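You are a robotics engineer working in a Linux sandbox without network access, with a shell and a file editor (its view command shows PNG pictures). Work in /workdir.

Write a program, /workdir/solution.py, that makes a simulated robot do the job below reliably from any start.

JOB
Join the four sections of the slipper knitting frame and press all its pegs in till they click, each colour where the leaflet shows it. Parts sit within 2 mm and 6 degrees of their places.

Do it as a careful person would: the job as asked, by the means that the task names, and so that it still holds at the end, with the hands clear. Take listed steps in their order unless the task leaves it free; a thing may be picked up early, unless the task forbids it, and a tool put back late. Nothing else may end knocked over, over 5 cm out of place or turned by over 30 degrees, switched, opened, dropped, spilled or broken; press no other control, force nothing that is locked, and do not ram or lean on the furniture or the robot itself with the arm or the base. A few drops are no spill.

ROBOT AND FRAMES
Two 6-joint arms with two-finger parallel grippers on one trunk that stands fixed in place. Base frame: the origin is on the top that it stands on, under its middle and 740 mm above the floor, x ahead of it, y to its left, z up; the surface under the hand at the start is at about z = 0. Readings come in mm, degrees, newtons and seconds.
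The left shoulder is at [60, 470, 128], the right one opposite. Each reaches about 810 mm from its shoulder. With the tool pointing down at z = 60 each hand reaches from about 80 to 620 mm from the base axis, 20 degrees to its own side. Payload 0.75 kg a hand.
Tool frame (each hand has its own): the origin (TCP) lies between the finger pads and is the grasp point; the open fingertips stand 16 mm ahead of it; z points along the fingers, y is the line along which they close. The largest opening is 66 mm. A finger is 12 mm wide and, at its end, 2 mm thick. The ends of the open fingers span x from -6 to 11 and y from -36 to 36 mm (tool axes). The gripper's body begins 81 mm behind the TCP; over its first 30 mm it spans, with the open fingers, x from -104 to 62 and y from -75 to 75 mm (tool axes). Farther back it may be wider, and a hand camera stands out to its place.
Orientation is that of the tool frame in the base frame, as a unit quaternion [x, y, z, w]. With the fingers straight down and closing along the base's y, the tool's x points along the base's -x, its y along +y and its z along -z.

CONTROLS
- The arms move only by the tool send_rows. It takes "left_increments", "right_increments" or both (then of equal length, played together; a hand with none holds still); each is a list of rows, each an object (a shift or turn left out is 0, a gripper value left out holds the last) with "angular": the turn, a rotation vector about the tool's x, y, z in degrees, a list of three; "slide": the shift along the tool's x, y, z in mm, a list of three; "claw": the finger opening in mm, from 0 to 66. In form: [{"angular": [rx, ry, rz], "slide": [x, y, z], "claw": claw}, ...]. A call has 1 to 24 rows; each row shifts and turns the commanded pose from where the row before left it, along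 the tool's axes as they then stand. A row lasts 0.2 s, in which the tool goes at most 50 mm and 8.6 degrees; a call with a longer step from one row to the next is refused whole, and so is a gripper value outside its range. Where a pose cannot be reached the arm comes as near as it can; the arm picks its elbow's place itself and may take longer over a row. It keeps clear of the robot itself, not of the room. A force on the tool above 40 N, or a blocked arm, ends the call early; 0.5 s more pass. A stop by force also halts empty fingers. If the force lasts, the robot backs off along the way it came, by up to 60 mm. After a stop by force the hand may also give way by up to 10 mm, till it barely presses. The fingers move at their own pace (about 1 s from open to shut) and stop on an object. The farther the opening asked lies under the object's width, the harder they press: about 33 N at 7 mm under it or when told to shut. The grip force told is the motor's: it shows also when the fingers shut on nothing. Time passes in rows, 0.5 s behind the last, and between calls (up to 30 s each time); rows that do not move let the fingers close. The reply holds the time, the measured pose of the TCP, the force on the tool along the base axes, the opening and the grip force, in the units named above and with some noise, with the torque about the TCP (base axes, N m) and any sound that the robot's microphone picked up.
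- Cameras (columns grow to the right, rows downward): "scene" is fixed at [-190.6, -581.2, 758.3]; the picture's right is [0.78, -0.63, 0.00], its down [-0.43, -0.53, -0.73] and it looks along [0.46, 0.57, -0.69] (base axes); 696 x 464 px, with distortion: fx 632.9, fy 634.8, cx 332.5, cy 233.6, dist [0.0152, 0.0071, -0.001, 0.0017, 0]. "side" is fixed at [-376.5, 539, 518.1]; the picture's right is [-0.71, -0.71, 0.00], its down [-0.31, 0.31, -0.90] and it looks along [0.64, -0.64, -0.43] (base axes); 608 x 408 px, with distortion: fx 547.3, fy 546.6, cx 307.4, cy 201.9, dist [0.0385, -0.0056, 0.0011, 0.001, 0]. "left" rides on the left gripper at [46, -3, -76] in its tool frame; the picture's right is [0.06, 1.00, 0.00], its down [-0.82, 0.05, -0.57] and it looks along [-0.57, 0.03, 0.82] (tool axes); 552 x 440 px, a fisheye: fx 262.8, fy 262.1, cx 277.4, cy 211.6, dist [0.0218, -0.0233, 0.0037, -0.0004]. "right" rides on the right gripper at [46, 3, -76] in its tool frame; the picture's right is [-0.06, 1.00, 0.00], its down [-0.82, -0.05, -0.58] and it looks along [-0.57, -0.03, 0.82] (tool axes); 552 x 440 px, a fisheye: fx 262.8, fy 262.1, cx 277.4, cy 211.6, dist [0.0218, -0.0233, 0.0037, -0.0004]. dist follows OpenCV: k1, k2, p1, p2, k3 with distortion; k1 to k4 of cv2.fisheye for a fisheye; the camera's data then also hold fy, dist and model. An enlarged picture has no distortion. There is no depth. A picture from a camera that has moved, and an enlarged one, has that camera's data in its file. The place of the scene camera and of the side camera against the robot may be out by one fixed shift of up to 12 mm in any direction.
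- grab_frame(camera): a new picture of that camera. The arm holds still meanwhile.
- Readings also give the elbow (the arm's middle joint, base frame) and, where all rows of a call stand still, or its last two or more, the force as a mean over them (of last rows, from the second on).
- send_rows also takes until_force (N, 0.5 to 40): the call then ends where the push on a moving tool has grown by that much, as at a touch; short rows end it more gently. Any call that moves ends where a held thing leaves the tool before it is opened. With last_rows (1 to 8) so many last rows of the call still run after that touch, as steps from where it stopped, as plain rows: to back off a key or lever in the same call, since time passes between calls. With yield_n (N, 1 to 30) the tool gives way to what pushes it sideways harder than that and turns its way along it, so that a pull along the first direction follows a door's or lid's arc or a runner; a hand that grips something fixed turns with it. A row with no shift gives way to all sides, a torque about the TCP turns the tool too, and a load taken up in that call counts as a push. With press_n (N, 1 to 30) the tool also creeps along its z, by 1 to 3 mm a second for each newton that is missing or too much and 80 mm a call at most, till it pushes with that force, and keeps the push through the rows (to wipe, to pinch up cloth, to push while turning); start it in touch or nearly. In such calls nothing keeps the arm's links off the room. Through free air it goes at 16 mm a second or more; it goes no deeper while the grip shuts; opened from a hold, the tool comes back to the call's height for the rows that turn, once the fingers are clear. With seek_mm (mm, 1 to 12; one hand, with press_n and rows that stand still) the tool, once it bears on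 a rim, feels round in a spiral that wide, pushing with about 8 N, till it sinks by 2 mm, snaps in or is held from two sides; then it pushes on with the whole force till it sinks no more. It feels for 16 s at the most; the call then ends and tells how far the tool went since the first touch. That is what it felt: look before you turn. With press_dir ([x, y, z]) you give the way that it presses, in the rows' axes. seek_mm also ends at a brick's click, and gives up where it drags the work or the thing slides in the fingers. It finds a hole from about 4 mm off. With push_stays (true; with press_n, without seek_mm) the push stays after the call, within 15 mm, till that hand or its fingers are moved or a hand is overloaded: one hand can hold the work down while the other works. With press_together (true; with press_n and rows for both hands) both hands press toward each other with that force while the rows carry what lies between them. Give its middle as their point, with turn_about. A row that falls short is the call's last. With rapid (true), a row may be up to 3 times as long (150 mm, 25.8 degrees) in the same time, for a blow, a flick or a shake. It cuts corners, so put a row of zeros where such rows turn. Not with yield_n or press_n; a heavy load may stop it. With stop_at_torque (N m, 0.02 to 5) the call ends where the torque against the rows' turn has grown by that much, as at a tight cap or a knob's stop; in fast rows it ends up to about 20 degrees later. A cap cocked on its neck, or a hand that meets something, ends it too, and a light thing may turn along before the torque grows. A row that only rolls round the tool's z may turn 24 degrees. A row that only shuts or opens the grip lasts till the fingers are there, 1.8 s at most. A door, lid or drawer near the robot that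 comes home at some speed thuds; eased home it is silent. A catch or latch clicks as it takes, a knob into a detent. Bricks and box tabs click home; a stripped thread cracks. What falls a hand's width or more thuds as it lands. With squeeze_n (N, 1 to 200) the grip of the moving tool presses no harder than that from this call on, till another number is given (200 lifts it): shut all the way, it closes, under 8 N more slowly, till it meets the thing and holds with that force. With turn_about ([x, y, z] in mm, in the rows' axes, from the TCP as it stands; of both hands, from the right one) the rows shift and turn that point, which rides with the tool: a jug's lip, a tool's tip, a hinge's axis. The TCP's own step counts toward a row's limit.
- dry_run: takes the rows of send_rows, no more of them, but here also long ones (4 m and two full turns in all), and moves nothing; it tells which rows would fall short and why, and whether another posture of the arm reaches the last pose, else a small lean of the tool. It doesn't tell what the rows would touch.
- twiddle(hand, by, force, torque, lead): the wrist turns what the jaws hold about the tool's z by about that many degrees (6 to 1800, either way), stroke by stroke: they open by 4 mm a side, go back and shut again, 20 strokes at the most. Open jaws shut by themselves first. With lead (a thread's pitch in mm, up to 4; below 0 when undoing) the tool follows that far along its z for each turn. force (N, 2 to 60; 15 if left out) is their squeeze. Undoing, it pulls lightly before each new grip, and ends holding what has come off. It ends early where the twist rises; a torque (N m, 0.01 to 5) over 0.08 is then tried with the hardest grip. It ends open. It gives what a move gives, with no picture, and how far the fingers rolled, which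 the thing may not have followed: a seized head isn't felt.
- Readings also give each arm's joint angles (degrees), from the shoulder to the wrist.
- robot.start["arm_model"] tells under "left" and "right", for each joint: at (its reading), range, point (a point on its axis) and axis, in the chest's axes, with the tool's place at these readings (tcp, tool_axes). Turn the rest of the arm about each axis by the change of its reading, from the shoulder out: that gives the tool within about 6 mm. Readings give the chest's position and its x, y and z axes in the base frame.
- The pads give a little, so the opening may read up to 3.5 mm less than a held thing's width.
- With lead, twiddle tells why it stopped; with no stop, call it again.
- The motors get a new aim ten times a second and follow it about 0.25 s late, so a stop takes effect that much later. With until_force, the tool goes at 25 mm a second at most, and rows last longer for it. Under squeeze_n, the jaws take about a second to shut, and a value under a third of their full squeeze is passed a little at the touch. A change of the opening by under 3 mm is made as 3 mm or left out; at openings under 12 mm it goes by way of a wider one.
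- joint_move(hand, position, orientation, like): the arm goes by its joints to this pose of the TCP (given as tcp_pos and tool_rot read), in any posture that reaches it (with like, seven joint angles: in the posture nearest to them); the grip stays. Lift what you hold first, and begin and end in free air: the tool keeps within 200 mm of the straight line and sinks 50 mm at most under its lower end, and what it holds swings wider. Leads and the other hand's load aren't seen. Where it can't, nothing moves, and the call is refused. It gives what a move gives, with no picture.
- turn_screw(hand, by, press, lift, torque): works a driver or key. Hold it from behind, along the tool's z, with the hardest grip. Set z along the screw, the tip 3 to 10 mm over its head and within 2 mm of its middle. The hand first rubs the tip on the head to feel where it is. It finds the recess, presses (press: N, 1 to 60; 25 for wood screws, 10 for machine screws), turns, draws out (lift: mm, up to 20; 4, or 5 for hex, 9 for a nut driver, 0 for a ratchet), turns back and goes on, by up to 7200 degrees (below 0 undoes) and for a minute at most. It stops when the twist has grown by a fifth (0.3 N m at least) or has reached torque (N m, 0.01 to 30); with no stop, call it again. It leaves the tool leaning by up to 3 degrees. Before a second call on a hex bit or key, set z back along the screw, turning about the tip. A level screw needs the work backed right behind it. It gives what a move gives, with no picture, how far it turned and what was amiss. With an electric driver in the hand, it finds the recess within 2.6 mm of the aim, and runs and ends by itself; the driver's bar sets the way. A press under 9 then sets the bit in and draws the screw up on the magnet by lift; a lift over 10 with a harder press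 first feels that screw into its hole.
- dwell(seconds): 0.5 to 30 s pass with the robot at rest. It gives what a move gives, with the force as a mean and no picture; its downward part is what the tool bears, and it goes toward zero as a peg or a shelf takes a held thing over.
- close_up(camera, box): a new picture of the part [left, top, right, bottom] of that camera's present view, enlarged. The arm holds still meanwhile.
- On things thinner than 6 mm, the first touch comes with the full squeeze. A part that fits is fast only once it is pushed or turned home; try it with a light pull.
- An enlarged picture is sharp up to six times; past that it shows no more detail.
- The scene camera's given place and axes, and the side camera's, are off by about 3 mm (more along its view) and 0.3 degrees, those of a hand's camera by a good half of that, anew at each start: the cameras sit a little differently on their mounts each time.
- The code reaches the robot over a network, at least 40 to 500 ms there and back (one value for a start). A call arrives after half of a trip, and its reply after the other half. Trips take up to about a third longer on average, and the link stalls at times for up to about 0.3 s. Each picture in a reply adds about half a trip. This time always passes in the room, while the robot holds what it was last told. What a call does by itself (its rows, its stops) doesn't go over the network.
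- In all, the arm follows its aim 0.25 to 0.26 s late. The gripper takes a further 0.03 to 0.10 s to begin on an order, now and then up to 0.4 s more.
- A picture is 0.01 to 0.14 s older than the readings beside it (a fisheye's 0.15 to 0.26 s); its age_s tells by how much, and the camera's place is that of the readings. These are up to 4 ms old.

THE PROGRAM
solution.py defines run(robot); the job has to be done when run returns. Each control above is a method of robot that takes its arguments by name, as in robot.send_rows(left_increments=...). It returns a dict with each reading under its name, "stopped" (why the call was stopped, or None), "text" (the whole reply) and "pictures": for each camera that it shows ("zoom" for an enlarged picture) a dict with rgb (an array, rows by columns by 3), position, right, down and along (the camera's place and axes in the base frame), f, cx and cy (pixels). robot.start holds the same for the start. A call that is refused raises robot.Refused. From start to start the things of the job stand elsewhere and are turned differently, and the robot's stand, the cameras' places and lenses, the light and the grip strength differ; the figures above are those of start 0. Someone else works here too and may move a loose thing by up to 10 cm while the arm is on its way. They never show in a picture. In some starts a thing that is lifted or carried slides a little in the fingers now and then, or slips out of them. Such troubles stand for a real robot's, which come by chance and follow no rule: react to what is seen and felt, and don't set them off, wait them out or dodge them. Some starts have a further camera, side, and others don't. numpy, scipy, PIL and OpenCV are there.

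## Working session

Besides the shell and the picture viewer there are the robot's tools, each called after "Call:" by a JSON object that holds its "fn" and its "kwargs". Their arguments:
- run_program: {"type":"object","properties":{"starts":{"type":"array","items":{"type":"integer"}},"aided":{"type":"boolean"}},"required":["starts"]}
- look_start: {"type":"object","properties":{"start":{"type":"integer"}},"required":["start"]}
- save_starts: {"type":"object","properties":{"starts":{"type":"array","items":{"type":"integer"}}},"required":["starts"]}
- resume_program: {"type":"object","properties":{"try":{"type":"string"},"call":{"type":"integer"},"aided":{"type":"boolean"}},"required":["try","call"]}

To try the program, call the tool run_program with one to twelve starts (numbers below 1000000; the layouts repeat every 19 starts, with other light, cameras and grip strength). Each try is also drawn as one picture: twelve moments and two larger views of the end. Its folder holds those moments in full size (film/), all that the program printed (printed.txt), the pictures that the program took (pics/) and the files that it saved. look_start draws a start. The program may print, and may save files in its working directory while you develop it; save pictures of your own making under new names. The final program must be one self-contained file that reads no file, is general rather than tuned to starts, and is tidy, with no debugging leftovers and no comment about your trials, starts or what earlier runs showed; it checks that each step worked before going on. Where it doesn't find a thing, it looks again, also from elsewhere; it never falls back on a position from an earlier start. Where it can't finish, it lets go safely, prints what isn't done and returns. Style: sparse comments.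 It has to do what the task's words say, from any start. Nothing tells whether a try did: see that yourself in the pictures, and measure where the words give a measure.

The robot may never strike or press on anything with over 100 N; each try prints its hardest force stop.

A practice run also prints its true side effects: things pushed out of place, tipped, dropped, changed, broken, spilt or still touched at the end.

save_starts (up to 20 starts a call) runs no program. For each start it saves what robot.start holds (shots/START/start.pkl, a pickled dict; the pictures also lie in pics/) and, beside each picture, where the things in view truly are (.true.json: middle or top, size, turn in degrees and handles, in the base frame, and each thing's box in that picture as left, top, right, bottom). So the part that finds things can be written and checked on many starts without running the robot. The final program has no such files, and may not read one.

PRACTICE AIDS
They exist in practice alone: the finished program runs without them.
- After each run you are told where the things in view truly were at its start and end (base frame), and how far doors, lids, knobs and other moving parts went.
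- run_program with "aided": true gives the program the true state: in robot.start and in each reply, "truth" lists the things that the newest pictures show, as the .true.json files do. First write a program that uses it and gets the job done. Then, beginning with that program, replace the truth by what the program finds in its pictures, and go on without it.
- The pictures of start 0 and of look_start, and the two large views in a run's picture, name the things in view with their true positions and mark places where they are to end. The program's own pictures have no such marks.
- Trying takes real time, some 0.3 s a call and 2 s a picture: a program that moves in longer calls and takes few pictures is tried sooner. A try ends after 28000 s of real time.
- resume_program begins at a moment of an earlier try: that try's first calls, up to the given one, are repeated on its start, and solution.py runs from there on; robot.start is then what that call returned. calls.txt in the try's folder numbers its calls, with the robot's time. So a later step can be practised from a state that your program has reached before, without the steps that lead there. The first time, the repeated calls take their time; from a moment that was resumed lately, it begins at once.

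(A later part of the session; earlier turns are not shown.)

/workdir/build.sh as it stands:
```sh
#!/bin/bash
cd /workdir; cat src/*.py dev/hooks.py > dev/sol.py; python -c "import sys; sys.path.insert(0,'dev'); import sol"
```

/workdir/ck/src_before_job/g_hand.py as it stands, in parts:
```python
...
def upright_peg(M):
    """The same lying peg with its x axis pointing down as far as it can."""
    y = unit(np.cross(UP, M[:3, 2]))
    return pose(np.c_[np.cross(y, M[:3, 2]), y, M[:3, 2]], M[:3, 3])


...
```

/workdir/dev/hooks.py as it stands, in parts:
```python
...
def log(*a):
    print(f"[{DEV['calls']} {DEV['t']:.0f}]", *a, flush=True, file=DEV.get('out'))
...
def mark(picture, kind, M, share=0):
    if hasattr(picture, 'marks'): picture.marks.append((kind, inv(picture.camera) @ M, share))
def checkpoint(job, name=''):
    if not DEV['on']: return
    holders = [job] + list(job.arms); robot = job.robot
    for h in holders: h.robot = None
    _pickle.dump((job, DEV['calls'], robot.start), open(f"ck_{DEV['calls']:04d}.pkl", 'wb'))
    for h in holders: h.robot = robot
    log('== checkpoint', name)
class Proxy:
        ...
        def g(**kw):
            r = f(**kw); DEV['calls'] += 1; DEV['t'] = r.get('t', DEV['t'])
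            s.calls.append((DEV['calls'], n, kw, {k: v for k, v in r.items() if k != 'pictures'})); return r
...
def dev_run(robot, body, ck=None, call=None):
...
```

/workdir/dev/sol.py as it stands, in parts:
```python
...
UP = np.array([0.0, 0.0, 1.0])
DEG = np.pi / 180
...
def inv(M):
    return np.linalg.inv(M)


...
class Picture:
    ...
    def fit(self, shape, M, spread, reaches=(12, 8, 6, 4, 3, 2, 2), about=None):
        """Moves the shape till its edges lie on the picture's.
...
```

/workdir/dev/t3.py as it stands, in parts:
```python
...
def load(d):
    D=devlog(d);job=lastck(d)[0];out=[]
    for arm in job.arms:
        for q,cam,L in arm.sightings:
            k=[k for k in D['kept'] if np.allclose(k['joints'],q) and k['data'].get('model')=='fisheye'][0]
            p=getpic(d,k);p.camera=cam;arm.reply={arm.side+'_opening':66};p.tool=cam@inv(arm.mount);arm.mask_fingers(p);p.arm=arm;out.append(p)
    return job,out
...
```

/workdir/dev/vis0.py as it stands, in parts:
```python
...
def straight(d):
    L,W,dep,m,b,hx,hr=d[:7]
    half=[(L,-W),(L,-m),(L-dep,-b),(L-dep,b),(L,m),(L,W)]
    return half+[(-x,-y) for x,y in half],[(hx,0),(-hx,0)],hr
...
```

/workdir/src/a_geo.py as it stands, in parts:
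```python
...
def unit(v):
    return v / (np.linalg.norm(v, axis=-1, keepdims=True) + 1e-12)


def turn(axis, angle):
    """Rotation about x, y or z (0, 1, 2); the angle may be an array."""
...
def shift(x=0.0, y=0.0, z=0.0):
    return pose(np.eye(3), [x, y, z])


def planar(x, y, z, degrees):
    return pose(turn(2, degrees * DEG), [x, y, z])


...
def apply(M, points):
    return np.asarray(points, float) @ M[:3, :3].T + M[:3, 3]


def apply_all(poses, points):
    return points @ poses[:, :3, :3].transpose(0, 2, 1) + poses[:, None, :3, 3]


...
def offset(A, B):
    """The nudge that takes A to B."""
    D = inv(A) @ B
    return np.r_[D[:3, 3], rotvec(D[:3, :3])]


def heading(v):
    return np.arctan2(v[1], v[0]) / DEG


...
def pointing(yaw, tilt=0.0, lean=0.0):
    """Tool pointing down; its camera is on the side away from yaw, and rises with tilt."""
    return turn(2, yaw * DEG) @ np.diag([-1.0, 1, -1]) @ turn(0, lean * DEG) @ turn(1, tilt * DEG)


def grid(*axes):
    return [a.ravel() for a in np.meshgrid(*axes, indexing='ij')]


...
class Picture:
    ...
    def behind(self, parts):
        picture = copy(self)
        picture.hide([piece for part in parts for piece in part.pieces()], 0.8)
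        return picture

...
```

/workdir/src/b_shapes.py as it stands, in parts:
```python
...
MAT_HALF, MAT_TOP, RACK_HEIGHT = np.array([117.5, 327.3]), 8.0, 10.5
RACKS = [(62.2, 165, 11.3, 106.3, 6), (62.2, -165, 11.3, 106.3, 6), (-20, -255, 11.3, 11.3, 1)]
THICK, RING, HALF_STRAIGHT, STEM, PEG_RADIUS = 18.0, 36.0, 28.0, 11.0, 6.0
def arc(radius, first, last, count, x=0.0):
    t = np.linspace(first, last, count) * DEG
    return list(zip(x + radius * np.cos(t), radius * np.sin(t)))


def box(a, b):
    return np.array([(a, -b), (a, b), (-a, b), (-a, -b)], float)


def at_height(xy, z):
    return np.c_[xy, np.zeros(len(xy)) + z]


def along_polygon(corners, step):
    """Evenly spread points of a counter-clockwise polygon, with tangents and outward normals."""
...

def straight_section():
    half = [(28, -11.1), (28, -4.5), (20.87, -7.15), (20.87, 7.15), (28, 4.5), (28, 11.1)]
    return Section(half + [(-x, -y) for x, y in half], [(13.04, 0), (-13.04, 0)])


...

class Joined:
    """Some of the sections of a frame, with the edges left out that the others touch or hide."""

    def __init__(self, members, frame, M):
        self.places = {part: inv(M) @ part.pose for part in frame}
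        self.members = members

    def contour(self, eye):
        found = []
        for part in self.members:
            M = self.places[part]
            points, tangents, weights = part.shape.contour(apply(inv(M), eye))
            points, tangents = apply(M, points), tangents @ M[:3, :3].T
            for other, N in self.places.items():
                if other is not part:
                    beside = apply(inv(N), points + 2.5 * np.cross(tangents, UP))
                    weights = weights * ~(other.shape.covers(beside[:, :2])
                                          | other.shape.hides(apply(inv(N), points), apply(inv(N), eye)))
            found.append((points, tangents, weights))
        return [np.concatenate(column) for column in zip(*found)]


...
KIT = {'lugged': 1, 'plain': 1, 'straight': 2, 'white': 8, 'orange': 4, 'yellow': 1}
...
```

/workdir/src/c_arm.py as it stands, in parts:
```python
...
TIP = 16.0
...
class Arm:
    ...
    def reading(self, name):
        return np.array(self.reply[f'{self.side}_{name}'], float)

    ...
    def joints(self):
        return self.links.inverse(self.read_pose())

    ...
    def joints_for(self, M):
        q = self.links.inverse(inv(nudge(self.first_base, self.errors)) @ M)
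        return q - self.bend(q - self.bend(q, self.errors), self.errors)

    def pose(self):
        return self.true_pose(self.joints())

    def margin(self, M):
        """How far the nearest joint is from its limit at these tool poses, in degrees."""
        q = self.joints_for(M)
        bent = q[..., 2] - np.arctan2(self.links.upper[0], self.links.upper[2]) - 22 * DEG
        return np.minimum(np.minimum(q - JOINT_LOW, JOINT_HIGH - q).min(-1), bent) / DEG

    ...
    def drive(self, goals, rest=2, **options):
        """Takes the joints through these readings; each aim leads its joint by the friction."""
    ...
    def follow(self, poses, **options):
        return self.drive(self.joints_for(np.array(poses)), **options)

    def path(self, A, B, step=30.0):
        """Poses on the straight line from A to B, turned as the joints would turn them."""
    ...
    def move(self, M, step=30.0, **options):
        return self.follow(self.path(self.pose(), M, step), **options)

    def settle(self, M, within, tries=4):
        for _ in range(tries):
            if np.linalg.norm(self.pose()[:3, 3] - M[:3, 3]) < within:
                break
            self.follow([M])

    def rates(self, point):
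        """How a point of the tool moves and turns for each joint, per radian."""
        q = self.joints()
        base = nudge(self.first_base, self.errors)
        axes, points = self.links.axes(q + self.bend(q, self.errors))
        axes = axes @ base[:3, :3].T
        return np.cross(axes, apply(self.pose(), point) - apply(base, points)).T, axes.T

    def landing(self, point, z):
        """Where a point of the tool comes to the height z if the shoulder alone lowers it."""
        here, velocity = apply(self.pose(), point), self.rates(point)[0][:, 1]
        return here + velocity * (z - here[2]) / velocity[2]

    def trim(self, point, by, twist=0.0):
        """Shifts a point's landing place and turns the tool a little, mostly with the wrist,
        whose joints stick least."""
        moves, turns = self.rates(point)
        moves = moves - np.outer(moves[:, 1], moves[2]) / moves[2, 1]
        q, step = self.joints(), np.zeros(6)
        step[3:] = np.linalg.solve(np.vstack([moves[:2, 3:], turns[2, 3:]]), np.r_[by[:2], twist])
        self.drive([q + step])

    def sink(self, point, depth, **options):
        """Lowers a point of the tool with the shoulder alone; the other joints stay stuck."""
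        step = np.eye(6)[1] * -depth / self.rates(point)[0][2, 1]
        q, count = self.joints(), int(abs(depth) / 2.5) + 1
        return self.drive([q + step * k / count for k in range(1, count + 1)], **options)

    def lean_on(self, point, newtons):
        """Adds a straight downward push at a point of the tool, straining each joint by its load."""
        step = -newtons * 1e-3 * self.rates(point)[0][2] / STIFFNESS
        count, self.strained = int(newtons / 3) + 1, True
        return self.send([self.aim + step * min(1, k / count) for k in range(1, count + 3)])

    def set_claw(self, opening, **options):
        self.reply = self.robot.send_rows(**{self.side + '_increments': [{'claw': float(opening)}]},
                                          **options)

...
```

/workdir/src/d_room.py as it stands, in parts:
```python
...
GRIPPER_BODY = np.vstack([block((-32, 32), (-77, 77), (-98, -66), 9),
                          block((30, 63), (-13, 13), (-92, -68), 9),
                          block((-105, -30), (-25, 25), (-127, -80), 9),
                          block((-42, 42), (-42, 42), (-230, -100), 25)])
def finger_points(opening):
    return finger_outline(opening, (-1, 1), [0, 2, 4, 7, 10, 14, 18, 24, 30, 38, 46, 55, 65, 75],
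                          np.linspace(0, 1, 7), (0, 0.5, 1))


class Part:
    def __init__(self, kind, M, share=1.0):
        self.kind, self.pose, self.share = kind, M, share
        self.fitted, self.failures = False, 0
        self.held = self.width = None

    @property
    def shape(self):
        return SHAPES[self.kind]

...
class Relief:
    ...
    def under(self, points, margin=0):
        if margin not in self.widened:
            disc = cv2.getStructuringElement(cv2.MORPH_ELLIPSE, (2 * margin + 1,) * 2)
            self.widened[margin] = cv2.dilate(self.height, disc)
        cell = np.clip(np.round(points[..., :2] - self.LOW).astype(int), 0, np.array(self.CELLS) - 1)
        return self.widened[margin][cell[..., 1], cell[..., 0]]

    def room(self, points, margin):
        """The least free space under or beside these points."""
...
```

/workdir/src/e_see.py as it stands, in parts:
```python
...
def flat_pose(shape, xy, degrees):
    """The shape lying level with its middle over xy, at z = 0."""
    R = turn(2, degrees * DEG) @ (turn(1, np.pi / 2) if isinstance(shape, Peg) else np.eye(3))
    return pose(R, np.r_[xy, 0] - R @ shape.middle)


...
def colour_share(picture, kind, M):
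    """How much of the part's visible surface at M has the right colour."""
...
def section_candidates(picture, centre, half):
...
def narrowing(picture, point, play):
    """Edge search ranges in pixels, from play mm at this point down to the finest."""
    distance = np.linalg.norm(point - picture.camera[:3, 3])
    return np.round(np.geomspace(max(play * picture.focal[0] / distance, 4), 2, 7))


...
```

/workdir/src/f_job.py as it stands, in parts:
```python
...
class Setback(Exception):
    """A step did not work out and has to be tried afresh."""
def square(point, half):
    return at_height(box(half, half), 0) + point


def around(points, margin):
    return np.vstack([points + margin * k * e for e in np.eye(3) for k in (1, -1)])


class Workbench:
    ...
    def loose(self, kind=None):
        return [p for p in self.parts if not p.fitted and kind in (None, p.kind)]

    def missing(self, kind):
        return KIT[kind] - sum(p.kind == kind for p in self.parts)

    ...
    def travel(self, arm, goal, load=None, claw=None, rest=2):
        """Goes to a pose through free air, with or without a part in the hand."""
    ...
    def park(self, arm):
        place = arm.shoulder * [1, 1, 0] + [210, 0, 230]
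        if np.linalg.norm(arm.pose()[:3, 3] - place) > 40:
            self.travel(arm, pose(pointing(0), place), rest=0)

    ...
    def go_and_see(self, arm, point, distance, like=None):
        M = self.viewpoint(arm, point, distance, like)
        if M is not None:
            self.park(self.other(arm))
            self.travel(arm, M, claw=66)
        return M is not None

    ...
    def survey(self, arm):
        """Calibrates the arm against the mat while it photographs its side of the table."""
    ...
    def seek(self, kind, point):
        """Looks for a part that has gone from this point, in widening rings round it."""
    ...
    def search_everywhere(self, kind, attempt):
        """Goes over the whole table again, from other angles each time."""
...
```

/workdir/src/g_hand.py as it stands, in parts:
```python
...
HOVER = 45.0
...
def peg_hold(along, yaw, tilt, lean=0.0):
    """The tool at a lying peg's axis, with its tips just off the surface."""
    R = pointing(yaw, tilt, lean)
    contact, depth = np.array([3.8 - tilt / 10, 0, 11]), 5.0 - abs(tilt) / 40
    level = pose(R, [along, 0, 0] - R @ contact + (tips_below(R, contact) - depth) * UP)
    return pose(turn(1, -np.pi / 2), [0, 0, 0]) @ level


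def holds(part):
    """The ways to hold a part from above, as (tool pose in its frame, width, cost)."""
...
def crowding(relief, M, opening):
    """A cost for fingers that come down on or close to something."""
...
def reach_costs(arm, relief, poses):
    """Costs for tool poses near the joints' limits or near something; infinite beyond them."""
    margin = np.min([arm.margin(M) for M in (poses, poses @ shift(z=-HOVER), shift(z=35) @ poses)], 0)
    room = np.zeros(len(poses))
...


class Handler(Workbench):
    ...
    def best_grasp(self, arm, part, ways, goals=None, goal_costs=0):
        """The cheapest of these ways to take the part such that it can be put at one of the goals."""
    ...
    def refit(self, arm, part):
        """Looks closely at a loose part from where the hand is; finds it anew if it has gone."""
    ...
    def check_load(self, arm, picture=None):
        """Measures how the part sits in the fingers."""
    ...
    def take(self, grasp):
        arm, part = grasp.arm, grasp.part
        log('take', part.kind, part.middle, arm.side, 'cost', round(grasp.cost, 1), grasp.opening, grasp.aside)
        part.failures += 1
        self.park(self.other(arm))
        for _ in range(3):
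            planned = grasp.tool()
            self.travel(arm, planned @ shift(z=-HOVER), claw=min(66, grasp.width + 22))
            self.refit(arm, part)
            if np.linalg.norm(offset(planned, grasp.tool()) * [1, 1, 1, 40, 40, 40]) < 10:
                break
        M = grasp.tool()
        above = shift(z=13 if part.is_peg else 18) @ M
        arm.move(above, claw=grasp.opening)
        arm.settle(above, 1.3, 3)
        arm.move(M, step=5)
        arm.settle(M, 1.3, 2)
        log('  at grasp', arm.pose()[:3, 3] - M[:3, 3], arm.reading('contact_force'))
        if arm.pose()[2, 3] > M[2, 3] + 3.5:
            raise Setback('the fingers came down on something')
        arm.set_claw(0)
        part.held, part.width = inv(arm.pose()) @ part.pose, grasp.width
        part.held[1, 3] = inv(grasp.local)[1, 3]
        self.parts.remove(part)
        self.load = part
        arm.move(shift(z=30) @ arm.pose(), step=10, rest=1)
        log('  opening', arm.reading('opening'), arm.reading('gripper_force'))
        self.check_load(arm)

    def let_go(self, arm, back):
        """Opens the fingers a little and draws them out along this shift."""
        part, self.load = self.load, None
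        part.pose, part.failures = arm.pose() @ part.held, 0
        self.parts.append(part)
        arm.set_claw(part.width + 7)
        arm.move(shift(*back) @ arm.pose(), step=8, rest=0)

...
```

```bash
cd /workdir && python - <<'E'
def sub(f,a,b):
    s=open(f).read(); assert s.count(a)==1,(f,a,s.count(a)); open(f,'w').write(s.replace(a,b))
def between(f,a,b,new):
    s=open(f).read(); i=s.index(a); j=s.index(b,i) if b else len(s); open(f,'w').write(s[:i]+new+s[j:])
f='src/c_arm.py'
between(f,"    def trim(","    def sink(",'''    def trim(self, point, by, twist=None):
        """Shifts a point's landing place a little with the wrist, whose joints stick least."""
        moves, turns = self.rates(point)
        moves = moves - np.outer(moves[:, 1], moves[2]) / moves[2, 1]
        step = np.zeros(6)
        if twist is None:
            step[3:5] = np.linalg.solve(moves[:2, 3:5], by[:2])
        else:
            step[3:] = np.linalg.solve(np.vstack([moves[:2, 3:], turns[2, 3:]]), np.r_[by[:2], twist])
        self.drive([self.joints() + step.clip(-3 * DEG, 3 * DEG)])

''')
f='src/d_room.py'
sub(f,"        self.held = self.width = None\n","        self.grasp = self.held = None\n")
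sub(f,"self.fitted, self.failures = False, 0","self.fitted, self.clicked, self.failures = False, False, 0")
f='src/g_hand.py'
sub(f,"part.held, part.width = inv(arm.pose()) @ part.pose, grasp.width","part.grasp, part.held = grasp, inv(arm.pose()) @ part.pose")
between(f,"    def let_go(",None,'''    def let_go(self, back):
        """Opens the fingers a little and draws them out along this shift."""
        part, arm, self.load = self.load, self.load.grasp.arm, None
        part.pose = arm.pose() @ part.held
        self.parts.append(part)
        arm.set_claw(part.grasp.width + 7)
        arm.move(shift(*back) @ arm.pose(), step=8, rest=0)

    def laying_pose(self, goal):
        """The tool pose that lays the held part at the goal, or as nearly so as the hand can."""
        part, arm = self.load, self.load.grasp.arm
        M = goal @ inv(part.held)
        if arm.margin(M) < 0 or self.relief().room(apply(M, GRIPPER_BODY), 3) < 0:
            M = goal @ part.grasp.local
        lowest = apply(M, np.vstack([apply(part.held, part.shape.solid), finger_points(9)]))[:, 2].min()
        return shift(z=MAT_TOP - lowest) @ M

    def put(self, goal, blind=False):
        part, arm = self.load, self.load.grasp.arm
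        self.travel(arm, shift(z=30) @ self.laying_pose(goal), load=part)
        if not blind:
            self.check_load(arm)
        M = self.laying_pose(goal)
        arm.move(shift(z=6) @ M, step=12)
        arm.move(shift(z=-0.5) @ M, step=3)
        log('  down', arm.pose()[:3, 3] - M[:3, 3], arm.reading('contact_force'))
        self.let_go(22 * UP)
        part.pose = shift(z=apply(goal, part.shape.middle)[2] - part.middle[2]) @ part.pose
        arm.move(M @ shift(z=-HOVER), claw=min(66, part.grasp.width + 22))
        self.refit(arm, part)
        part.failures *= blind
''')
E
cat > src/h_build.py <<'E'


# ---------------------------------------------------------------- the frame

# The leaflet's order: each section's seat against the lugged end, then (section, hole, colour).
SEATS = [('lugged', np.eye(4)), ('straight', planar(-28.45, RING, 0, 0)),
         ('straight', planar(-28.45, -RING, 0, 0)), ('plain', planar(-56.9, 0, 0, 180))]
END_COLOURS = list(enumerate(['orange', 'white', 'white', 'orange']))
PEGS = ([(0, *peg) for peg in END_COLOURS] + [(k, hole, 'white') for k in (1, 2) for hole in (0, 1)]
        + [(3, *peg) for peg in END_COLOURS] + [(0, 4, 'yellow')])
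FRAME_MIDDLE, FRAME_HALF = np.array([-16.5, 0, THICK]), np.array([87.5, 47])
FINGERTIP = np.array([3.5, 0, TIP])


def footprint(site, margin):
    return apply(site, at_height(box(*FRAME_HALF + margin), 0) + FRAME_MIDDLE)[:, :2]


def in_footprint(site, points, margin):
    return (np.abs((apply(inv(site), points) - FRAME_MIDDLE)[:, :2]) < FRAME_HALF + margin).all(1).any()


def levelled(M):
    return planar(*M[:3, 3], heading(M[:, 0]))


def fitting_holds(part):
    """Holds from which the part can go into the frame. A lying peg is taken at 45 degrees, so that
    a quarter turn of the hand stands it up."""
    if not part.is_peg:
        return list(holds(part))
    along = 26.8 if part.shape.length > 40 else 20.5
    return [(peg_hold(along, 180, -45, lean), 12.2, abs(lean) / 4) for lean in (0, -10, 10)]


class Site(Handler):
    """Chooses and clears a place for the frame, and brings parts to the arm that builds it."""

    def choose_site(self):
        racks = np.vstack([at_height(along_polygon(box(a, b), 10)[0] + (x, y), 0) for x, y, a, b, _ in RACKS])
        solids = [part.solid() for part in self.loose() if part.kind != 'lugged']
        centre_line = (self.arms[0].shoulder[1] + self.arms[1].shoulder[1]) / 2
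        options = []
        for arm, x, y, yaw in product(self.arms, (-58, -42, -26, -10), range(-225, 226, 10), (90, -90)):
            site = planar(x, y, MAT_TOP, yaw) @ shift(x=-FRAME_MIDDLE[0])
            reach = np.linalg.norm(footprint(site, -10) - arm.shoulder[:2], axis=1)
            if not in_footprint(site, racks, 12):
                cost = 6 * sum(in_footprint(site, solid, 16) for solid in solids)
                cost += 0.5 * max(0, reach.max() - 440) + 0.5 * max(0, 215 - reach.min())
                cost += 0.15 * max(0, 200 - abs(y - centre_line)) + 0.01 * abs(x + 42)
                options.append((cost, arm, site))
        cost, self.main, self.site = min(options, key=lambda option: option[0])
        log('site', self.main.side, self.site[:2, 3], heading(self.site[:, 0]), 'cost', cost)

    def free_spots(self, part, arm):
        """Poses on the mat where an arm could lay the part for the main arm, and their costs."""
        x, y, yaw = grid(np.arange(-96, 97, 12), np.arange(-300, 301, 12), np.arange(0, 360, 30))
        level = flat_pose(part.shape, (0, 0), 0)
        level = shift(z=-apply(level, part.shape.solid)[:, 2].min()) @ level
        spots = pose(turn(2, yaw * DEG), np.c_[x, y, 0 * x + MAT_TOP]) @ level
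        spots = spots[np.hypot(x - arm.shoulder[0], y - arm.shoulder[1]) < 590]
        relief = self.relief([part], [(footprint(self.site, 12), 60)])
        points = apply_all(spots, part.shape.solid[::11])
        free = ((relief.under(points, 10) <= MAT_TOP) & (np.abs(points[..., :2]) < MAT_HALF - 5).all(-1)).all(1)
        spots, points = spots[free], points[free]
        costs = 4 * (relief.under(points, 20) > MAT_TOP).any(1)
        costs = costs + 0.012 * np.linalg.norm(spots[:, :2, 3] - part.middle[:2], axis=1)
        costs += np.min([reach_costs(self.main, relief, spots @ way[0])
                         for way in sorted(fitting_holds(part), key=lambda way: way[2])[:2 - part.is_peg]], 0)
        costs += np.maximum(0, np.linalg.norm(points.mean(1) - arm.shoulder, axis=1) - 530) / 10
        best = np.argsort(costs)[:150]
        return spots[best], costs[best]

    def moving_grasp(self, parts):
        """The easiest grasp, by either arm, that takes one of these parts to a free spot."""
        first = [self.best_grasp(arm, part, holds(part)) for part in parts for arm in self.arms]
        best = None
        for grasp in sorted(filter(None, first), key=lambda grasp: grasp.cost)[:3]:
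            if best is None or grasp.cost + 4 < best.cost:
                spots, costs = self.free_spots(grasp.part, grasp.arm)
                grasp = len(spots) and self.best_grasp(grasp.arm, grasp.part, holds(grasp.part), spots, costs)
                best = min(filter(None, [best, grasp]), key=lambda grasp: grasp.cost, default=None)
        return best

    def shift_one(self, grasp):
        if grasp is None:
            raise Setback('there is no way to take the part')
        self.take(grasp)
        self.put(grasp.goal)

    def clear_site(self, but=None):
        for _ in range(12):
            parts = [p for p in self.loose() if p.kind != but and in_footprint(self.site, p.solid(), 14)]
            if not parts:
                return
            self.shift_one(self.moving_grasp(parts))

    def fetch(self, kind, goals=None):
        """Ends with a part of this kind in the main hand, held so that it can be fitted."""
        for attempt in range(4):
            if not self.loose(kind):
                self.searches += 1
                self.search_everywhere(kind, self.searches)
            if not self.loose(kind):
                raise Setback(f'no {kind} part is to be seen')
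            direct = [self.best_grasp(self.main, part, fitting_holds(part), goals) for part in self.loose(kind)]
            direct = min(filter(None, direct), key=lambda grasp: grasp.cost, default=None)
            moving = None if direct and direct.cost < 10 + 5 * attempt else self.moving_grasp(self.loose(kind))
            if direct and (moving is None or direct.cost < moving.cost + 2):
                self.take(direct)
                return direct.goal
            self.shift_one(moving)
        raise Setback(f'no {kind} part could be brought within reach')

    def recover(self):
        """Frees the hands after a setback and looks for anything that has fallen."""
        part = self.load
        for arm in self.arms:
            if arm.pose()[2, 3] < 90:
                arm.move(shift(z=35) @ arm.pose(), step=10)
        if part is None:
            return
        arm = part.grasp.arm
        if arm.reading('opening') < 3:
            self.load = None
            self.seek(part.kind, arm.pose()[:3, 3])
        else:
            spots, costs = self.free_spots(part, arm)
            costs = costs.clip(0, 50) + reach_costs(arm, self.relief(), spots @ part.grasp.local)
            self.put(spots[costs.argmin()], blind=True)


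class Builder(Site):
    def __init__(self, robot):
        super().__init__(robot)
        self.sections, self.pegs, self.searches = [], {}, 0

    # ------------------------------------------------------------ seeing the frame

    def hole(self, k, hole):
        """The pose of a peg that is fully home in this hole."""
        section = self.sections[k]
        return section.pose @ shift(*section.shape.holes[hole], THICK - STEM)

    def move_frame(self, parts, by):
        for k, section in enumerate(self.sections):
            if section in parts:
                for part in [section] + [peg for (n, _), peg in self.pegs.items() if n == k]:
                    part.pose = by @ part.pose
        self.site = planar(*self.sections[0].pose[:2, 3], MAT_TOP, heading(self.sections[0].pose[:, 0]))

    def see_frame(self, picture, each=(), guesses=()):
        """Fits the frame as a whole, then some sections on their own; says whether it was found."""
        picture = picture.behind([*self.pegs.values(), *filter(None, [self.load])])
        M = self.sections[0].pose
        whole, best = Joined(self.sections, self.sections, M), (M, 0)
        for guess in [M, *guesses] + [shift(x, y) @ M for r in (4, 9) for x, y in arc(r, 0, 300, 6)]:
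            best = max(best, picture.fit(whole, levelled(guess), (5, 5, 2, 0.005, 0.005, 0.1),
                                         narrowing(picture, M[:3, 3], 3.5))[:2], key=lambda fit: fit[1])
            if best[1] > 0.75:
                break
        log('  frame', round(best[1], 2), offset(M, best[0]) / [1, 1, 1, DEG, DEG, DEG])
        if best[1] < 0.5:
            return False
        self.move_frame(self.sections, best[0] @ inv(M))
        for section in each:
            M, share, _ = picture.fit(Joined([section], self.sections, section.pose), section.pose,
                                      (0.5, 0.5, 0.05, 0.001, 0.001, 0.015), narrowing(picture, M[:3, 3], 1.5))
            log('    ', section.kind, round(share, 2), offset(section.pose, M) / [1, 1, 1, DEG, DEG, DEG])
            if share > 0.6:
                self.move_frame([section], M @ inv(section.pose))
        for section in self.sections:
            mark(picture, section.kind, section.pose, best[1])
        return True

    def overlook(self, like=None):
        """A picture of the whole frame from above; finds the frame again if it has been moved."""
        for distance, half in [(185, 90), (330, 170)]:
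            middle = apply(self.sections[0].pose, FRAME_MIDDLE)
            self.go_and_see(self.main, middle, distance, like)
            picture = self.main.picture(square(middle, half))
            guesses = [poses[0] @ planar(0, 0, 0, flip) @ inv(section.pose) @ self.sections[0].pose
                       for kind, poses in (section_candidates(picture, middle, half) if half > 100 else ())
                       for section in self.sections if section.kind == kind
                       for flip in ((0, 180) if kind == 'straight' else (0,))]
            if self.see_frame(picture, self.sections, guesses):
                return picture if half < 100 else self.overlook(like)
        raise Setback('the frame is not to be seen')

    # ------------------------------------------------------------ putting a held part in

    def measure(self, target, near):
        """Looks at the held part and the frame in one picture."""
        arm, part = self.main, self.load
        solid = apply(arm.pose() @ part.held, part.shape.solid)
        picture = arm.picture(np.vstack([around(solid, 5), square(target, 42)]))
        self.check_load(arm, picture)
        if not self.see_frame(picture, near):
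            raise Setback('the frame is not where it had been')

    def hover(self, goal, key, gap):
        """Holds the part so that the shoulder would lower its key point on to the goal's."""
        arm, part = self.main, self.load
        velocity = arm.rates(apply(part.held, key))[0][:, 1]
        M = shift(*velocity * gap / velocity[2]) @ goal @ inv(part.held)
        if arm.margin(M) < -1:
            raise Setback(f'the {part.kind} part is held too far askew')
        arm.move(M, step=10)
        arm.settle(M, 2.0, 2)

    def line_up(self, goal, key, within):
        arm, part = self.main, self.load
        point, target = apply(part.held, key), apply(goal, key)
        for k in range(10):
            miss = target - arm.landing(point, target[2])
            error = offset(arm.pose() @ part.held, goal)[3:] / DEG
            gap = apply(arm.pose(), point)[2] - target[2]
            log('  miss', miss[:2], error, round(gap, 1))
            if np.linalg.norm(miss) > 4 or np.hypot(*error[:2]) > 2.5 or not 1.2 < gap < 8:
                self.hover(goal, key, 4)
            elif np.linalg.norm(miss) + 0.5 * abs(error[2]) * (not part.is_peg) > within + 0.03 * k:
                arm.trim(point, miss, None if part.is_peg else error[2] * DEG)
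            else:
                break

    def enter(self, seat, key, height, depth, near, within):
        """Starts the held part into the frame, whose top it touches at this height above its seat."""
        arm, part = self.main, self.load
        above = shift(z=height)
        M = shift(z=12) @ above @ seat() @ inv(part.held)
        body = np.vstack([finger_points(part.grasp.width), apply(part.held, part.shape.solid)])
        lift = max(0, 14 - self.relief().room(apply(M, body), 12))
        self.travel(arm, shift(z=lift) @ M, load=part)
        self.measure(apply(above @ seat(), key), near)
        for attempt in range(6):
            self.hover(above @ seat(), key, 4.5)
            self.measure(apply(above @ seat(), key), near)
            dither = shift(*arc(0.35 * (attempt > 1), 0, 270, 4)[attempt % 4])
            self.line_up(dither @ above @ seat(), key, within)
            point, top = apply(part.held, key), apply(above @ seat(), key)
            arm.sink(point, apply(arm.pose(), point)[2] - top[2] + depth)
            self.measure(top, near)
            error = apply(part.pose, key) - apply(above @ seat(), key)
            log('  entered?', error, offset(seat(), part.pose)[3:] / DEG, arm.reading('contact_force'))
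            if error[2] < -1.8 and np.linalg.norm(error[:2]) < 2:
                return
            arm.move(shift(z=7) @ arm.pose(), step=5, rest=0)
        raise Setback(f'the {part.kind} part would not go in')

    # ------------------------------------------------------------ sections

    def far_end(self, straight):
        return apply(straight.pose, [-HALF_STRAIGHT - 0.45, 0, 0])

    def seat(self, k):
        """Where section k goes, given how those before it really lie."""
        lugged = levelled(self.sections[0].pose)
        if k == 3:
            a, b = map(self.far_end, self.sections[1:3])
            return planar(*((a + b) / 2)[:2], lugged[2, 3], heading(a - b) + 90)
        swing = offset(lugged @ SEATS[1][1], self.sections[1].pose)[5] if k == 2 else 0
        pivot = shift(x=HALF_STRAIGHT - 3.5)
        return lugged @ SEATS[k][1] @ pivot @ planar(0, 0, 0, np.clip(swing / DEG, -1, 1)) @ inv(pivot)

    def lay_first(self):
        self.clear_site(but='lugged')
        self.fetch('lugged', self.site[None])
        part = self.load
        self.put(self.site)
        part.fitted = True
        self.sections.append(part)
        self.move_frame([], np.eye(4))

    def join(self, k):
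        kind, arm = SEATS[k][0], self.main
        self.clear_site()
        flips = planar(0, 0, 0, 180)[None].repeat(1 + (kind == 'straight'), 0)
        flips[0] = np.eye(4)
        goal = self.fetch(kind, self.seat(k) @ flips)
        part = self.load
        if abs(offset(goal, self.seat(k))[3:]).max() > 2:
            part.held, part.grasp.local = part.held @ flips[1], flips[1] @ part.grasp.local
        key = np.array([HALF_STRAIGHT - 3.5 if kind == 'straight' else -3.5, 0, 0])
        self.enter(lambda: self.seat(k), key, THICK, 3.2, self.sections[1:] if k == 3 else (), 0.45)
        arm.move(self.seat(k) @ inv(part.held), step=3)
        arm.lean_on(apply(part.held, key), 7)
        self.measure(apply(self.seat(k), key), ())
        log('  seated', offset(self.seat(k), part.pose) / [1, 1, 1, DEG, DEG, DEG], arm.reading('contact_force'))
        arm.follow([arm.pose()])
        seen = part.pose
        self.let_go(26 * UP)
        part.pose, part.fitted = levelled(shift(z=self.seat(k)[2, 3] - seen[2, 3]) @ seen), True
        self.sections.append(part)
        self.overlook()
        log('  joined', [offset(self.sections[0].pose @ SEATS[n][1], s.pose) / [1, 1, 1, DEG, DEG, DEG] for n, s in enumerate(self.sections)][1:])

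    # ------------------------------------------------------------ pegs

    def stand_peg(self, k, hole, colour):
        arm = self.main
        self.clear_site()
        self.fetch(colour)
        part, relief = self.load, self.relief()
        spins = pose(turn(2, np.arange(0, 360, 10) * DEG), np.zeros(3))
        poses = shift(z=5) @ self.hole(k, hole) @ spins @ inv(part.held)
        inward = unit((apply(self.site, FRAME_MIDDLE) - self.hole(k, hole)[:3, 3])[:2])
        costs = reach_costs(arm, relief, poses) - 2.5 * unit(poses[:, :2, 2]) @ inward
        costs += [crowding(relief, M, 26) + crowding(relief, M, 16) for M in poses]
        costs += 0.01 * np.abs(arm.joints_for(poses) - arm.joints()).max(1) / DEG
        log('  spin', costs.argmin() * 10, costs.min().round(1))
        if costs.min() == np.inf:
            raise Setback('the hole cannot be reached with this hold')
        spin = spins[costs.argmin()]
        self.enter(lambda: levelled(self.hole(k, hole)) @ spin, np.zeros(3), STEM, 5.5, [self.sections[k]], 0.6)
        self.let_go(14 * UP - 22 * arm.pose()[:3, 2])
        part.pose, part.fitted = shift(z=6) @ self.hole(k, hole), True
        self.pegs[k, hole] = part

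    def proud(self, picture, k, hole):
        """How far the peg in this hole stands above its seat, or None if it is not seen there."""
        peg, home = self.pegs[k, hole], self.hole(k, hole)
        eye = picture.camera[:3, 3]
        picture = picture.behind([p for p in self.pegs.values()
                                  if np.linalg.norm(p.middle - eye) < np.linalg.norm(peg.middle - eye) - 3])
        M, share, _ = max((picture.fit(Standing(peg.shape), shift(z=z) @ home, (0.3, 0.3, 4, 0.02, 0.02, 0.01),
                                       narrowing(picture, home[:3, 3], 1.5)) for z in (0, 3, 6, 8)),
                          key=lambda fit: fit[1])
        mark(picture, peg.kind, M, share)
        log('  peg', k, hole, round(share, 2), offset(home, M) / [1, 1, 1, DEG, DEG, DEG])
        if share < 0.55 or colour_share(picture, peg.kind, M) < 0.4:
            return None
        peg.pose = M
        return M[2, 3] - home[2, 3]

    def press_pose(self, point):
        R = pointing(*grid(np.arange(-180, 180, 15), [0]))
        poses = pose(R, point - R @ FINGERTIP)
        costs = reach_costs(self.main, self.relief(), poses)
        costs += 0.02 * np.abs(self.main.joints_for(poses) - self.main.joints()).max(1) / DEG
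        inward = unit((apply(self.site, FRAME_MIDDLE) - point)[:2])
        return poses[(costs - 1.5 * poses[:, :2, 0] @ inward).argmin()]

    def press(self, M):
        """Pushes down with the shut fingertips from this pose, ever harder, till a click is heard."""
        arm = self.main
        arm.move(shift(z=4) @ M, claw=0)
        arm.settle(shift(z=4) @ M, 1.3, 3)
        arm.sink(FINGERTIP, arm.pose()[2, 3] - M[2, 3] + 1)
        clicked = False
        for newtons in (12, 7, 7, 6, 5, 4, 4, 4):
            going = arm.lean_on(FINGERTIP, newtons)
            clicked = any(sound in arm.reply.get('heard', '') for sound in ('snap', 'click'))
            log('  push', arm.pose()[:3, 3] - M[:3, 3], arm.reading('contact_force'), arm.reply.get('heard'))
            if clicked or not going:
                break
        arm.follow([shift(z=dz) @ arm.pose() for dz in (0, 8, 16, 28)], rest=1)
        return clicked

    def press_peg(self, k, hole):
        arm, peg = self.main, self.pegs[k, hole]
        M = self.press_pose(apply(peg.pose, peg.shape.length * UP))
        self.travel(arm, shift(z=25) @ M, claw=44)
        picture = arm.picture(np.vstack([around(peg.solid(), 5), square(self.hole(k, hole)[:3, 3], 42)]))
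        if not self.see_frame(picture, [self.sections[k]]):
            raise Setback('the frame is not where it had been')
        if self.proud(picture, k, hole) is None:
            self.parts.remove(self.pegs.pop((k, hole)))
            self.seek(peg.kind, peg.middle)
            raise Setback('the peg does not stand in its hole')
        peg.clicked = self.press(pose(M[:3, :3], apply(peg.pose, peg.shape.length * UP) - M[:3, :3] @ FINGERTIP))
        if not peg.clicked:
            raise Setback('the peg did not click')
        peg.pose = self.hole(k, hole)

    def fit_peg(self, k, hole, colour):
        if (k, hole) not in self.pegs:
            self.stand_peg(k, hole, colour)
        if not self.pegs[k, hole].clicked:
            self.press_peg(k, hole)

    # ------------------------------------------------------------ the whole job

    def attempt(self, step, *args):
        """Tries a step several times; says whether it was done."""
        for _ in range(6):
            try:
                self.recover() if self.troubled else None
                self.troubled = False
                log('STEP', step.__name__, args)
                step(*args)
                checkpoint(self)
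                return True
            except (Setback, self.robot.Refused) as trouble:
                log('SETBACK', trouble)
                self.troubled = True
        return False

    troubled = False

    def build(self):
        if not self.arms[1].sightings:
            for arm in self.arms:
                self.survey(arm)
            checkpoint(self)
        if not self.sections:
            log({kind: self.missing(kind) for kind in KIT})
            self.choose_site()
            self.attempt(self.lay_first)
        for k in range(len(self.sections), 4):
            if not self.attempt(self.join, k):
                return
        for peg in PEGS:
            self.attempt(self.fit_peg, *peg)
        picture = self.overlook()
        for k, hole in self.pegs:
            self.proud(picture, k, hole)
        for arm in self.arms:
            self.park(arm)
E
python - <<'E'
f='/workdir/src/b_shapes.py';s=open(f).read()
s=s.replace("class Joined:",'''class Standing:
    """A peg without its stem, which is in a hole."""

    def __init__(self, peg):
        self.peg = peg

    def contour(self, eye):
        points, tangents, weights = self.peg.contour(eye)
        return points, tangents, weights * (points[:, 2] > STEM)


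class Joined:''')
open(f,'w').write(s)
E
./build.sh
cat > solution.py <<'E'
import sys; sys.path.insert(0,'/workdir/dev')
from ex import *
def body(robot,job):
    job=job or Builder(robot)
    job.build()
def run(robot): dev_run(robot,body)
E
cat > dev/t14.py <<'E'
from dv import *
import time
old,n,start=pickle.load(open('../runs/011_start0/ck_0096.pkl','rb'))
class R: pass
r=R();r.start=start
job=Builder(r)
for a,b in zip(job.arms,old.arms): a.errors=b.errors;a.first_base=b.first_base;a.reply=b.reply
job.parts=[Part(p.kind,upright_peg(p.pose) if p.is_peg else p.pose,p.share) for p in old.parts]
t=time.time();job.choose_site();print(time.time()-t)
for p in job.parts:
    t=time.time();g=job.best_grasp(job.main,p,fitting_holds(p));t1=time.time();m=job.moving_grasp([p])
    print(p.kind,p.middle,'direct',g and round(g.cost,1),'move',m and (m.arm.side,round(m.cost,1),m.goal[:2,3]),round(t1-t,2),round(time.time()-t1,2))
E
cd dev; python t14.py
```

```text
[0 0] site left [-42.  231.5] 90.0 cost 12.0
0.23616743087768555
straight [-60.52  73.51  15.36] direct 0.0 move ('left', np.float64(0.0), array([-59.97,  72.05])) 0.02 0.2
white [27.89 70.39 13.49] direct 1.4 move ('left', np.float64(0.1), array([21.65, 72.5 ])) 0.01 0.2
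white [129.28 224.44   8.34] direct 11.9 move ('left', np.float64(9.6), array([ 96., 275.])) 0.01 0.31
white [ 33.74 224.95  13.62] direct 4.5 move ('left', np.float64(5.7), array([ 96., 275.])) 0.01 0.5
white [ 99.   134.37  12.35] direct 5.4 move ('left', np.float64(1.6), array([25., 24.])) 0.01 0.23
white [-42.59 242.42  13.54] direct 2.5 move ('left', np.float64(1.7), array([ 96., 275.])) 0.01 0.22
plain [-127.49  201.96   14.32] direct 0.0 move ('left', np.float64(6.4), array([11.02, 55.07])) 0.01 0.17
white [ 40.45 -15.8   12.  ] direct None move ('left', np.float64(0.5), array([25., 24.])) 0.01 0.2
orange [68.95 18.   12.38] direct None move ('left', np.float64(0.4), array([37., 24.])) 0.01 0.19
yellow [ 84.66 -77.12  14.76] direct None move ('right', np.float64(37.7), array([ 28.45, -69.5 ])) 0.01 0.38
orange [  -7.67 -103.8    11.61] direct None move ('right', np.float64(1.4), array([-24.5 , -93.65])) 0.01 0.27
white [-33.56  -8.58  12.19] direct 12.1 move ('left', np.float64(0.4), array([-50.35,  24.5 ])) 0.01 0.19
lugged [-122.84  -76.67   16.15] direct 2.2 move ('right', np.float64(3.1), array([-48.85, -97.38])) 0.01 0.29
straight [ -88.19 -266.59   14.66] direct None move ('right', np.float64(2.5), array([-59.95, -60.03])) 0.01 0.2
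white [ 188.41 -289.58    4.81] direct None move ('right', np.float64(18.3), array([  24., -205.])) 0.01 0.35
orange [  29.73 -318.89   12.83] direct None move ('right', np.float64(1.4), array([  24., -205.])) 0.01 0.23
orange [  20.63 -280.47   12.89] direct None move ('right', np.float64(0.9), array([  24., -205.])) 0.01 0.2
```

```bash
cd /workdir && python - <<'E'
def sub(f,a,b):
    s=open(f).read(); assert s.count(a)==1,(f,a,s.count(a)); open(f,'w').write(s.replace(a,b))
f='src/h_build.py'
sub(f,"        costs += np.maximum(0, np.linalg.norm(points.mean(1) - arm.shoulder, axis=1) - 530) / 10\n","""        for user, easy in [(arm, 530), (self.main, 560)]:
            costs += np.maximum(0, np.linalg.norm((points.mean(1) - user.shoulder)[:, :2], axis=1) - easy) / 12
""")
E
./build.sh
```

```text
(no output)
```

Call:
{"fn": "run_program", "kwargs": {"starts": [0,8]}}

```text
start 0: the program ran to its end; ended at 3887 s after 2144 calls; force stops 49, the hardest at 52 N; side effects: none; picture: runs/016_start0/film.png
truly, at the start (base frame, mm): lugged frame end middle [157.0, -76.0, 17.0], turned 80.0 degrees; plain frame end middle [153.0, 195.0, 16.0], turned 105.0 degrees; straight frame section middle [192.0, -271.0, 17.0], turned -38.0 degrees; straight frame section middle [219.0, 68.0, 17.0], turned -124.0 degrees; orange frame peg middle [268.0, -109.0, 14.0], turned -90.0 degrees; white frame peg middle [380.0, 131.0, 14.0], turned 126.0 degrees; white frame peg middle [246.0, -16.0, 14.0], turned -147.0 degrees; orange frame peg middle [298.0, -285.0, 14.0], turned -93.0 degrees; white frame peg middle [315.0, 217.0, 14.0], turned -162.0 degrees; white frame peg middle [412.0, 218.0, 9.0], turned 66.0 degrees; orange frame peg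 middle [346.0, 12.0, 14.0], turned 122.0 degrees; white frame peg middle [238.0, 234.0, 14.0], turned -166.0 degrees; white frame peg middle [309.0, 67.0, 14.0], turned 147.0 degrees; orange frame peg middle [312.0, -324.0, 14.0], turned -98.0 degrees; white frame peg middle [321.0, -19.0, 14.0], turned 131.0 degrees; white frame peg middle [469.0, -297.0, 6.0], turned 113.0 degrees
truly, at the end (base frame, mm): lugged frame end middle [277.0, 262.0, 17.0], turned 54.0 degrees; plain frame end middle [215.0, 171.0, 17.0], turned -123.0 degrees; straight frame section middle [271.0, 192.0, 17.0], turned -124.0 degrees; straight frame section middle [227.0, 220.0, 17.0], turned -126.0 degrees; orange frame peg middle [185.0, 287.0, 14.0], turned 120.0 degrees; white frame peg middle [270.0, 20.0, 14.0], turned 120.0 degrees; white frame peg middle [209.0, 7.0, 14.0], turned -60.0 degrees; orange frame peg middle [282.0, 69.0, 14.0], turned 120.0 degrees; white frame peg middle [198.0, 81.0, 14.0], turned -30.0 degrees; white frame peg middle [287.0, -3.0, 14.0], turned -60.0 degrees; orange frame peg middle [293.0, 228.0, 38.0], turned -16.0 degrees; white frame peg middle [288.0, 255.0, 38.0], turned 20.0 degrees; white frame peg middle [266.0, 271.0, 38.0], turned 50.0 degrees; orange frame peg middle [354.0, 20.0, 14.0], turned -60.0 degrees; white frame peg middle [233.0, 70.0, 14.0], turned -30.0 degrees; white frame peg middle [469.0, -297.0, 6.0], turned 113.0 degrees
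real 4319 calls 2144 t 3886.9

start 8: the program ran to its end; ended at 5185 s after 2666 calls; force stops 159, the hardest at 52 N; side effects: none; picture: runs/016_start8/film.png
truly, at the start (base frame, mm): lugged frame end middle [106.0, 229.0, 16.0], turned -95.0 degrees; plain frame end middle [215.0, 117.0, 17.0], turned -101.0 degrees; straight frame section middle [144.0, -75.0, 17.0], turned 146.0 degrees; straight frame section middle [153.0, 21.0, 17.0], turned 170.0 degrees; orange frame peg middle [306.0, 331.0, 14.0], turned 88.0 degrees; white frame peg middle [251.0, -98.0, 14.0], turned 96.0 degrees; white frame peg middle [334.0, 53.0, 14.0], turned -155.0 degrees; orange frame peg middle [237.0, -166.0, 14.0], turned 96.0 degrees; white frame peg middle [332.0, -19.0, 14.0], turned -171.0 degrees; white frame peg middle [354.0, 328.0, 11.0], turned -43.0 degrees; orange frame peg middle [170.0, -261.0, 14.0], turned 165.0 degrees; white frame peg middle [259.0, 371.0, 13.0], turned -14.0 degrees; white frame peg middle [319.0, 154.0, 14.0], turned -175.0 degrees; orange frame peg middle [260.0, -130.0, 14.0], turned -135.0 degrees; white frame peg middle [141.0, 71.0, 14.0], turned 124.0 degrees; white frame peg middle [285.0, -327.0, 6.0], turned -175.0 degrees
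truly, at the end (base frame, mm): lugged frame end middle [253.0, 284.0, 17.0], turned 65.0 degrees; plain frame end middle [208.0, 186.0, 17.0], turned -115.0 degrees; straight frame section middle [261.0, 214.0, 17.0], turned 66.0 degrees; straight frame section middle [195.0, 245.0, 17.0], turned 66.0 degrees; orange frame peg middle [275.0, 253.0, 38.0], turned 24.0 degrees; white frame peg middle [266.0, 186.0, 14.0], turned 155.0 degrees; white frame peg middle [284.0, 207.0, 14.0], turned 180.0 degrees; orange frame peg middle [150.0, 153.0, 14.0], turned -90.0 degrees; white frame peg middle [267.0, 225.0, 43.0], turned -83.0 degrees; white frame peg middle [365.0, 329.0, 11.0], turned -13.0 degrees; orange frame peg middle [258.0, 72.0, 14.0], turned 120.0 degrees; white frame peg middle [266.0, 279.0, 38.0], turned 56.0 degrees; white frame peg middle [190.0, 233.0, 38.0], turned -149.0 degrees; orange frame peg middle [266.0, -128.0, 14.0], turned -135.0 degrees; white frame peg middle [198.0, 120.0, 14.0], turned 151.0 degrees; white frame peg middle [233.0, 109.0, 14.0], turned -30.0 degrees
real 7952 calls 2666 t 5185.2
```

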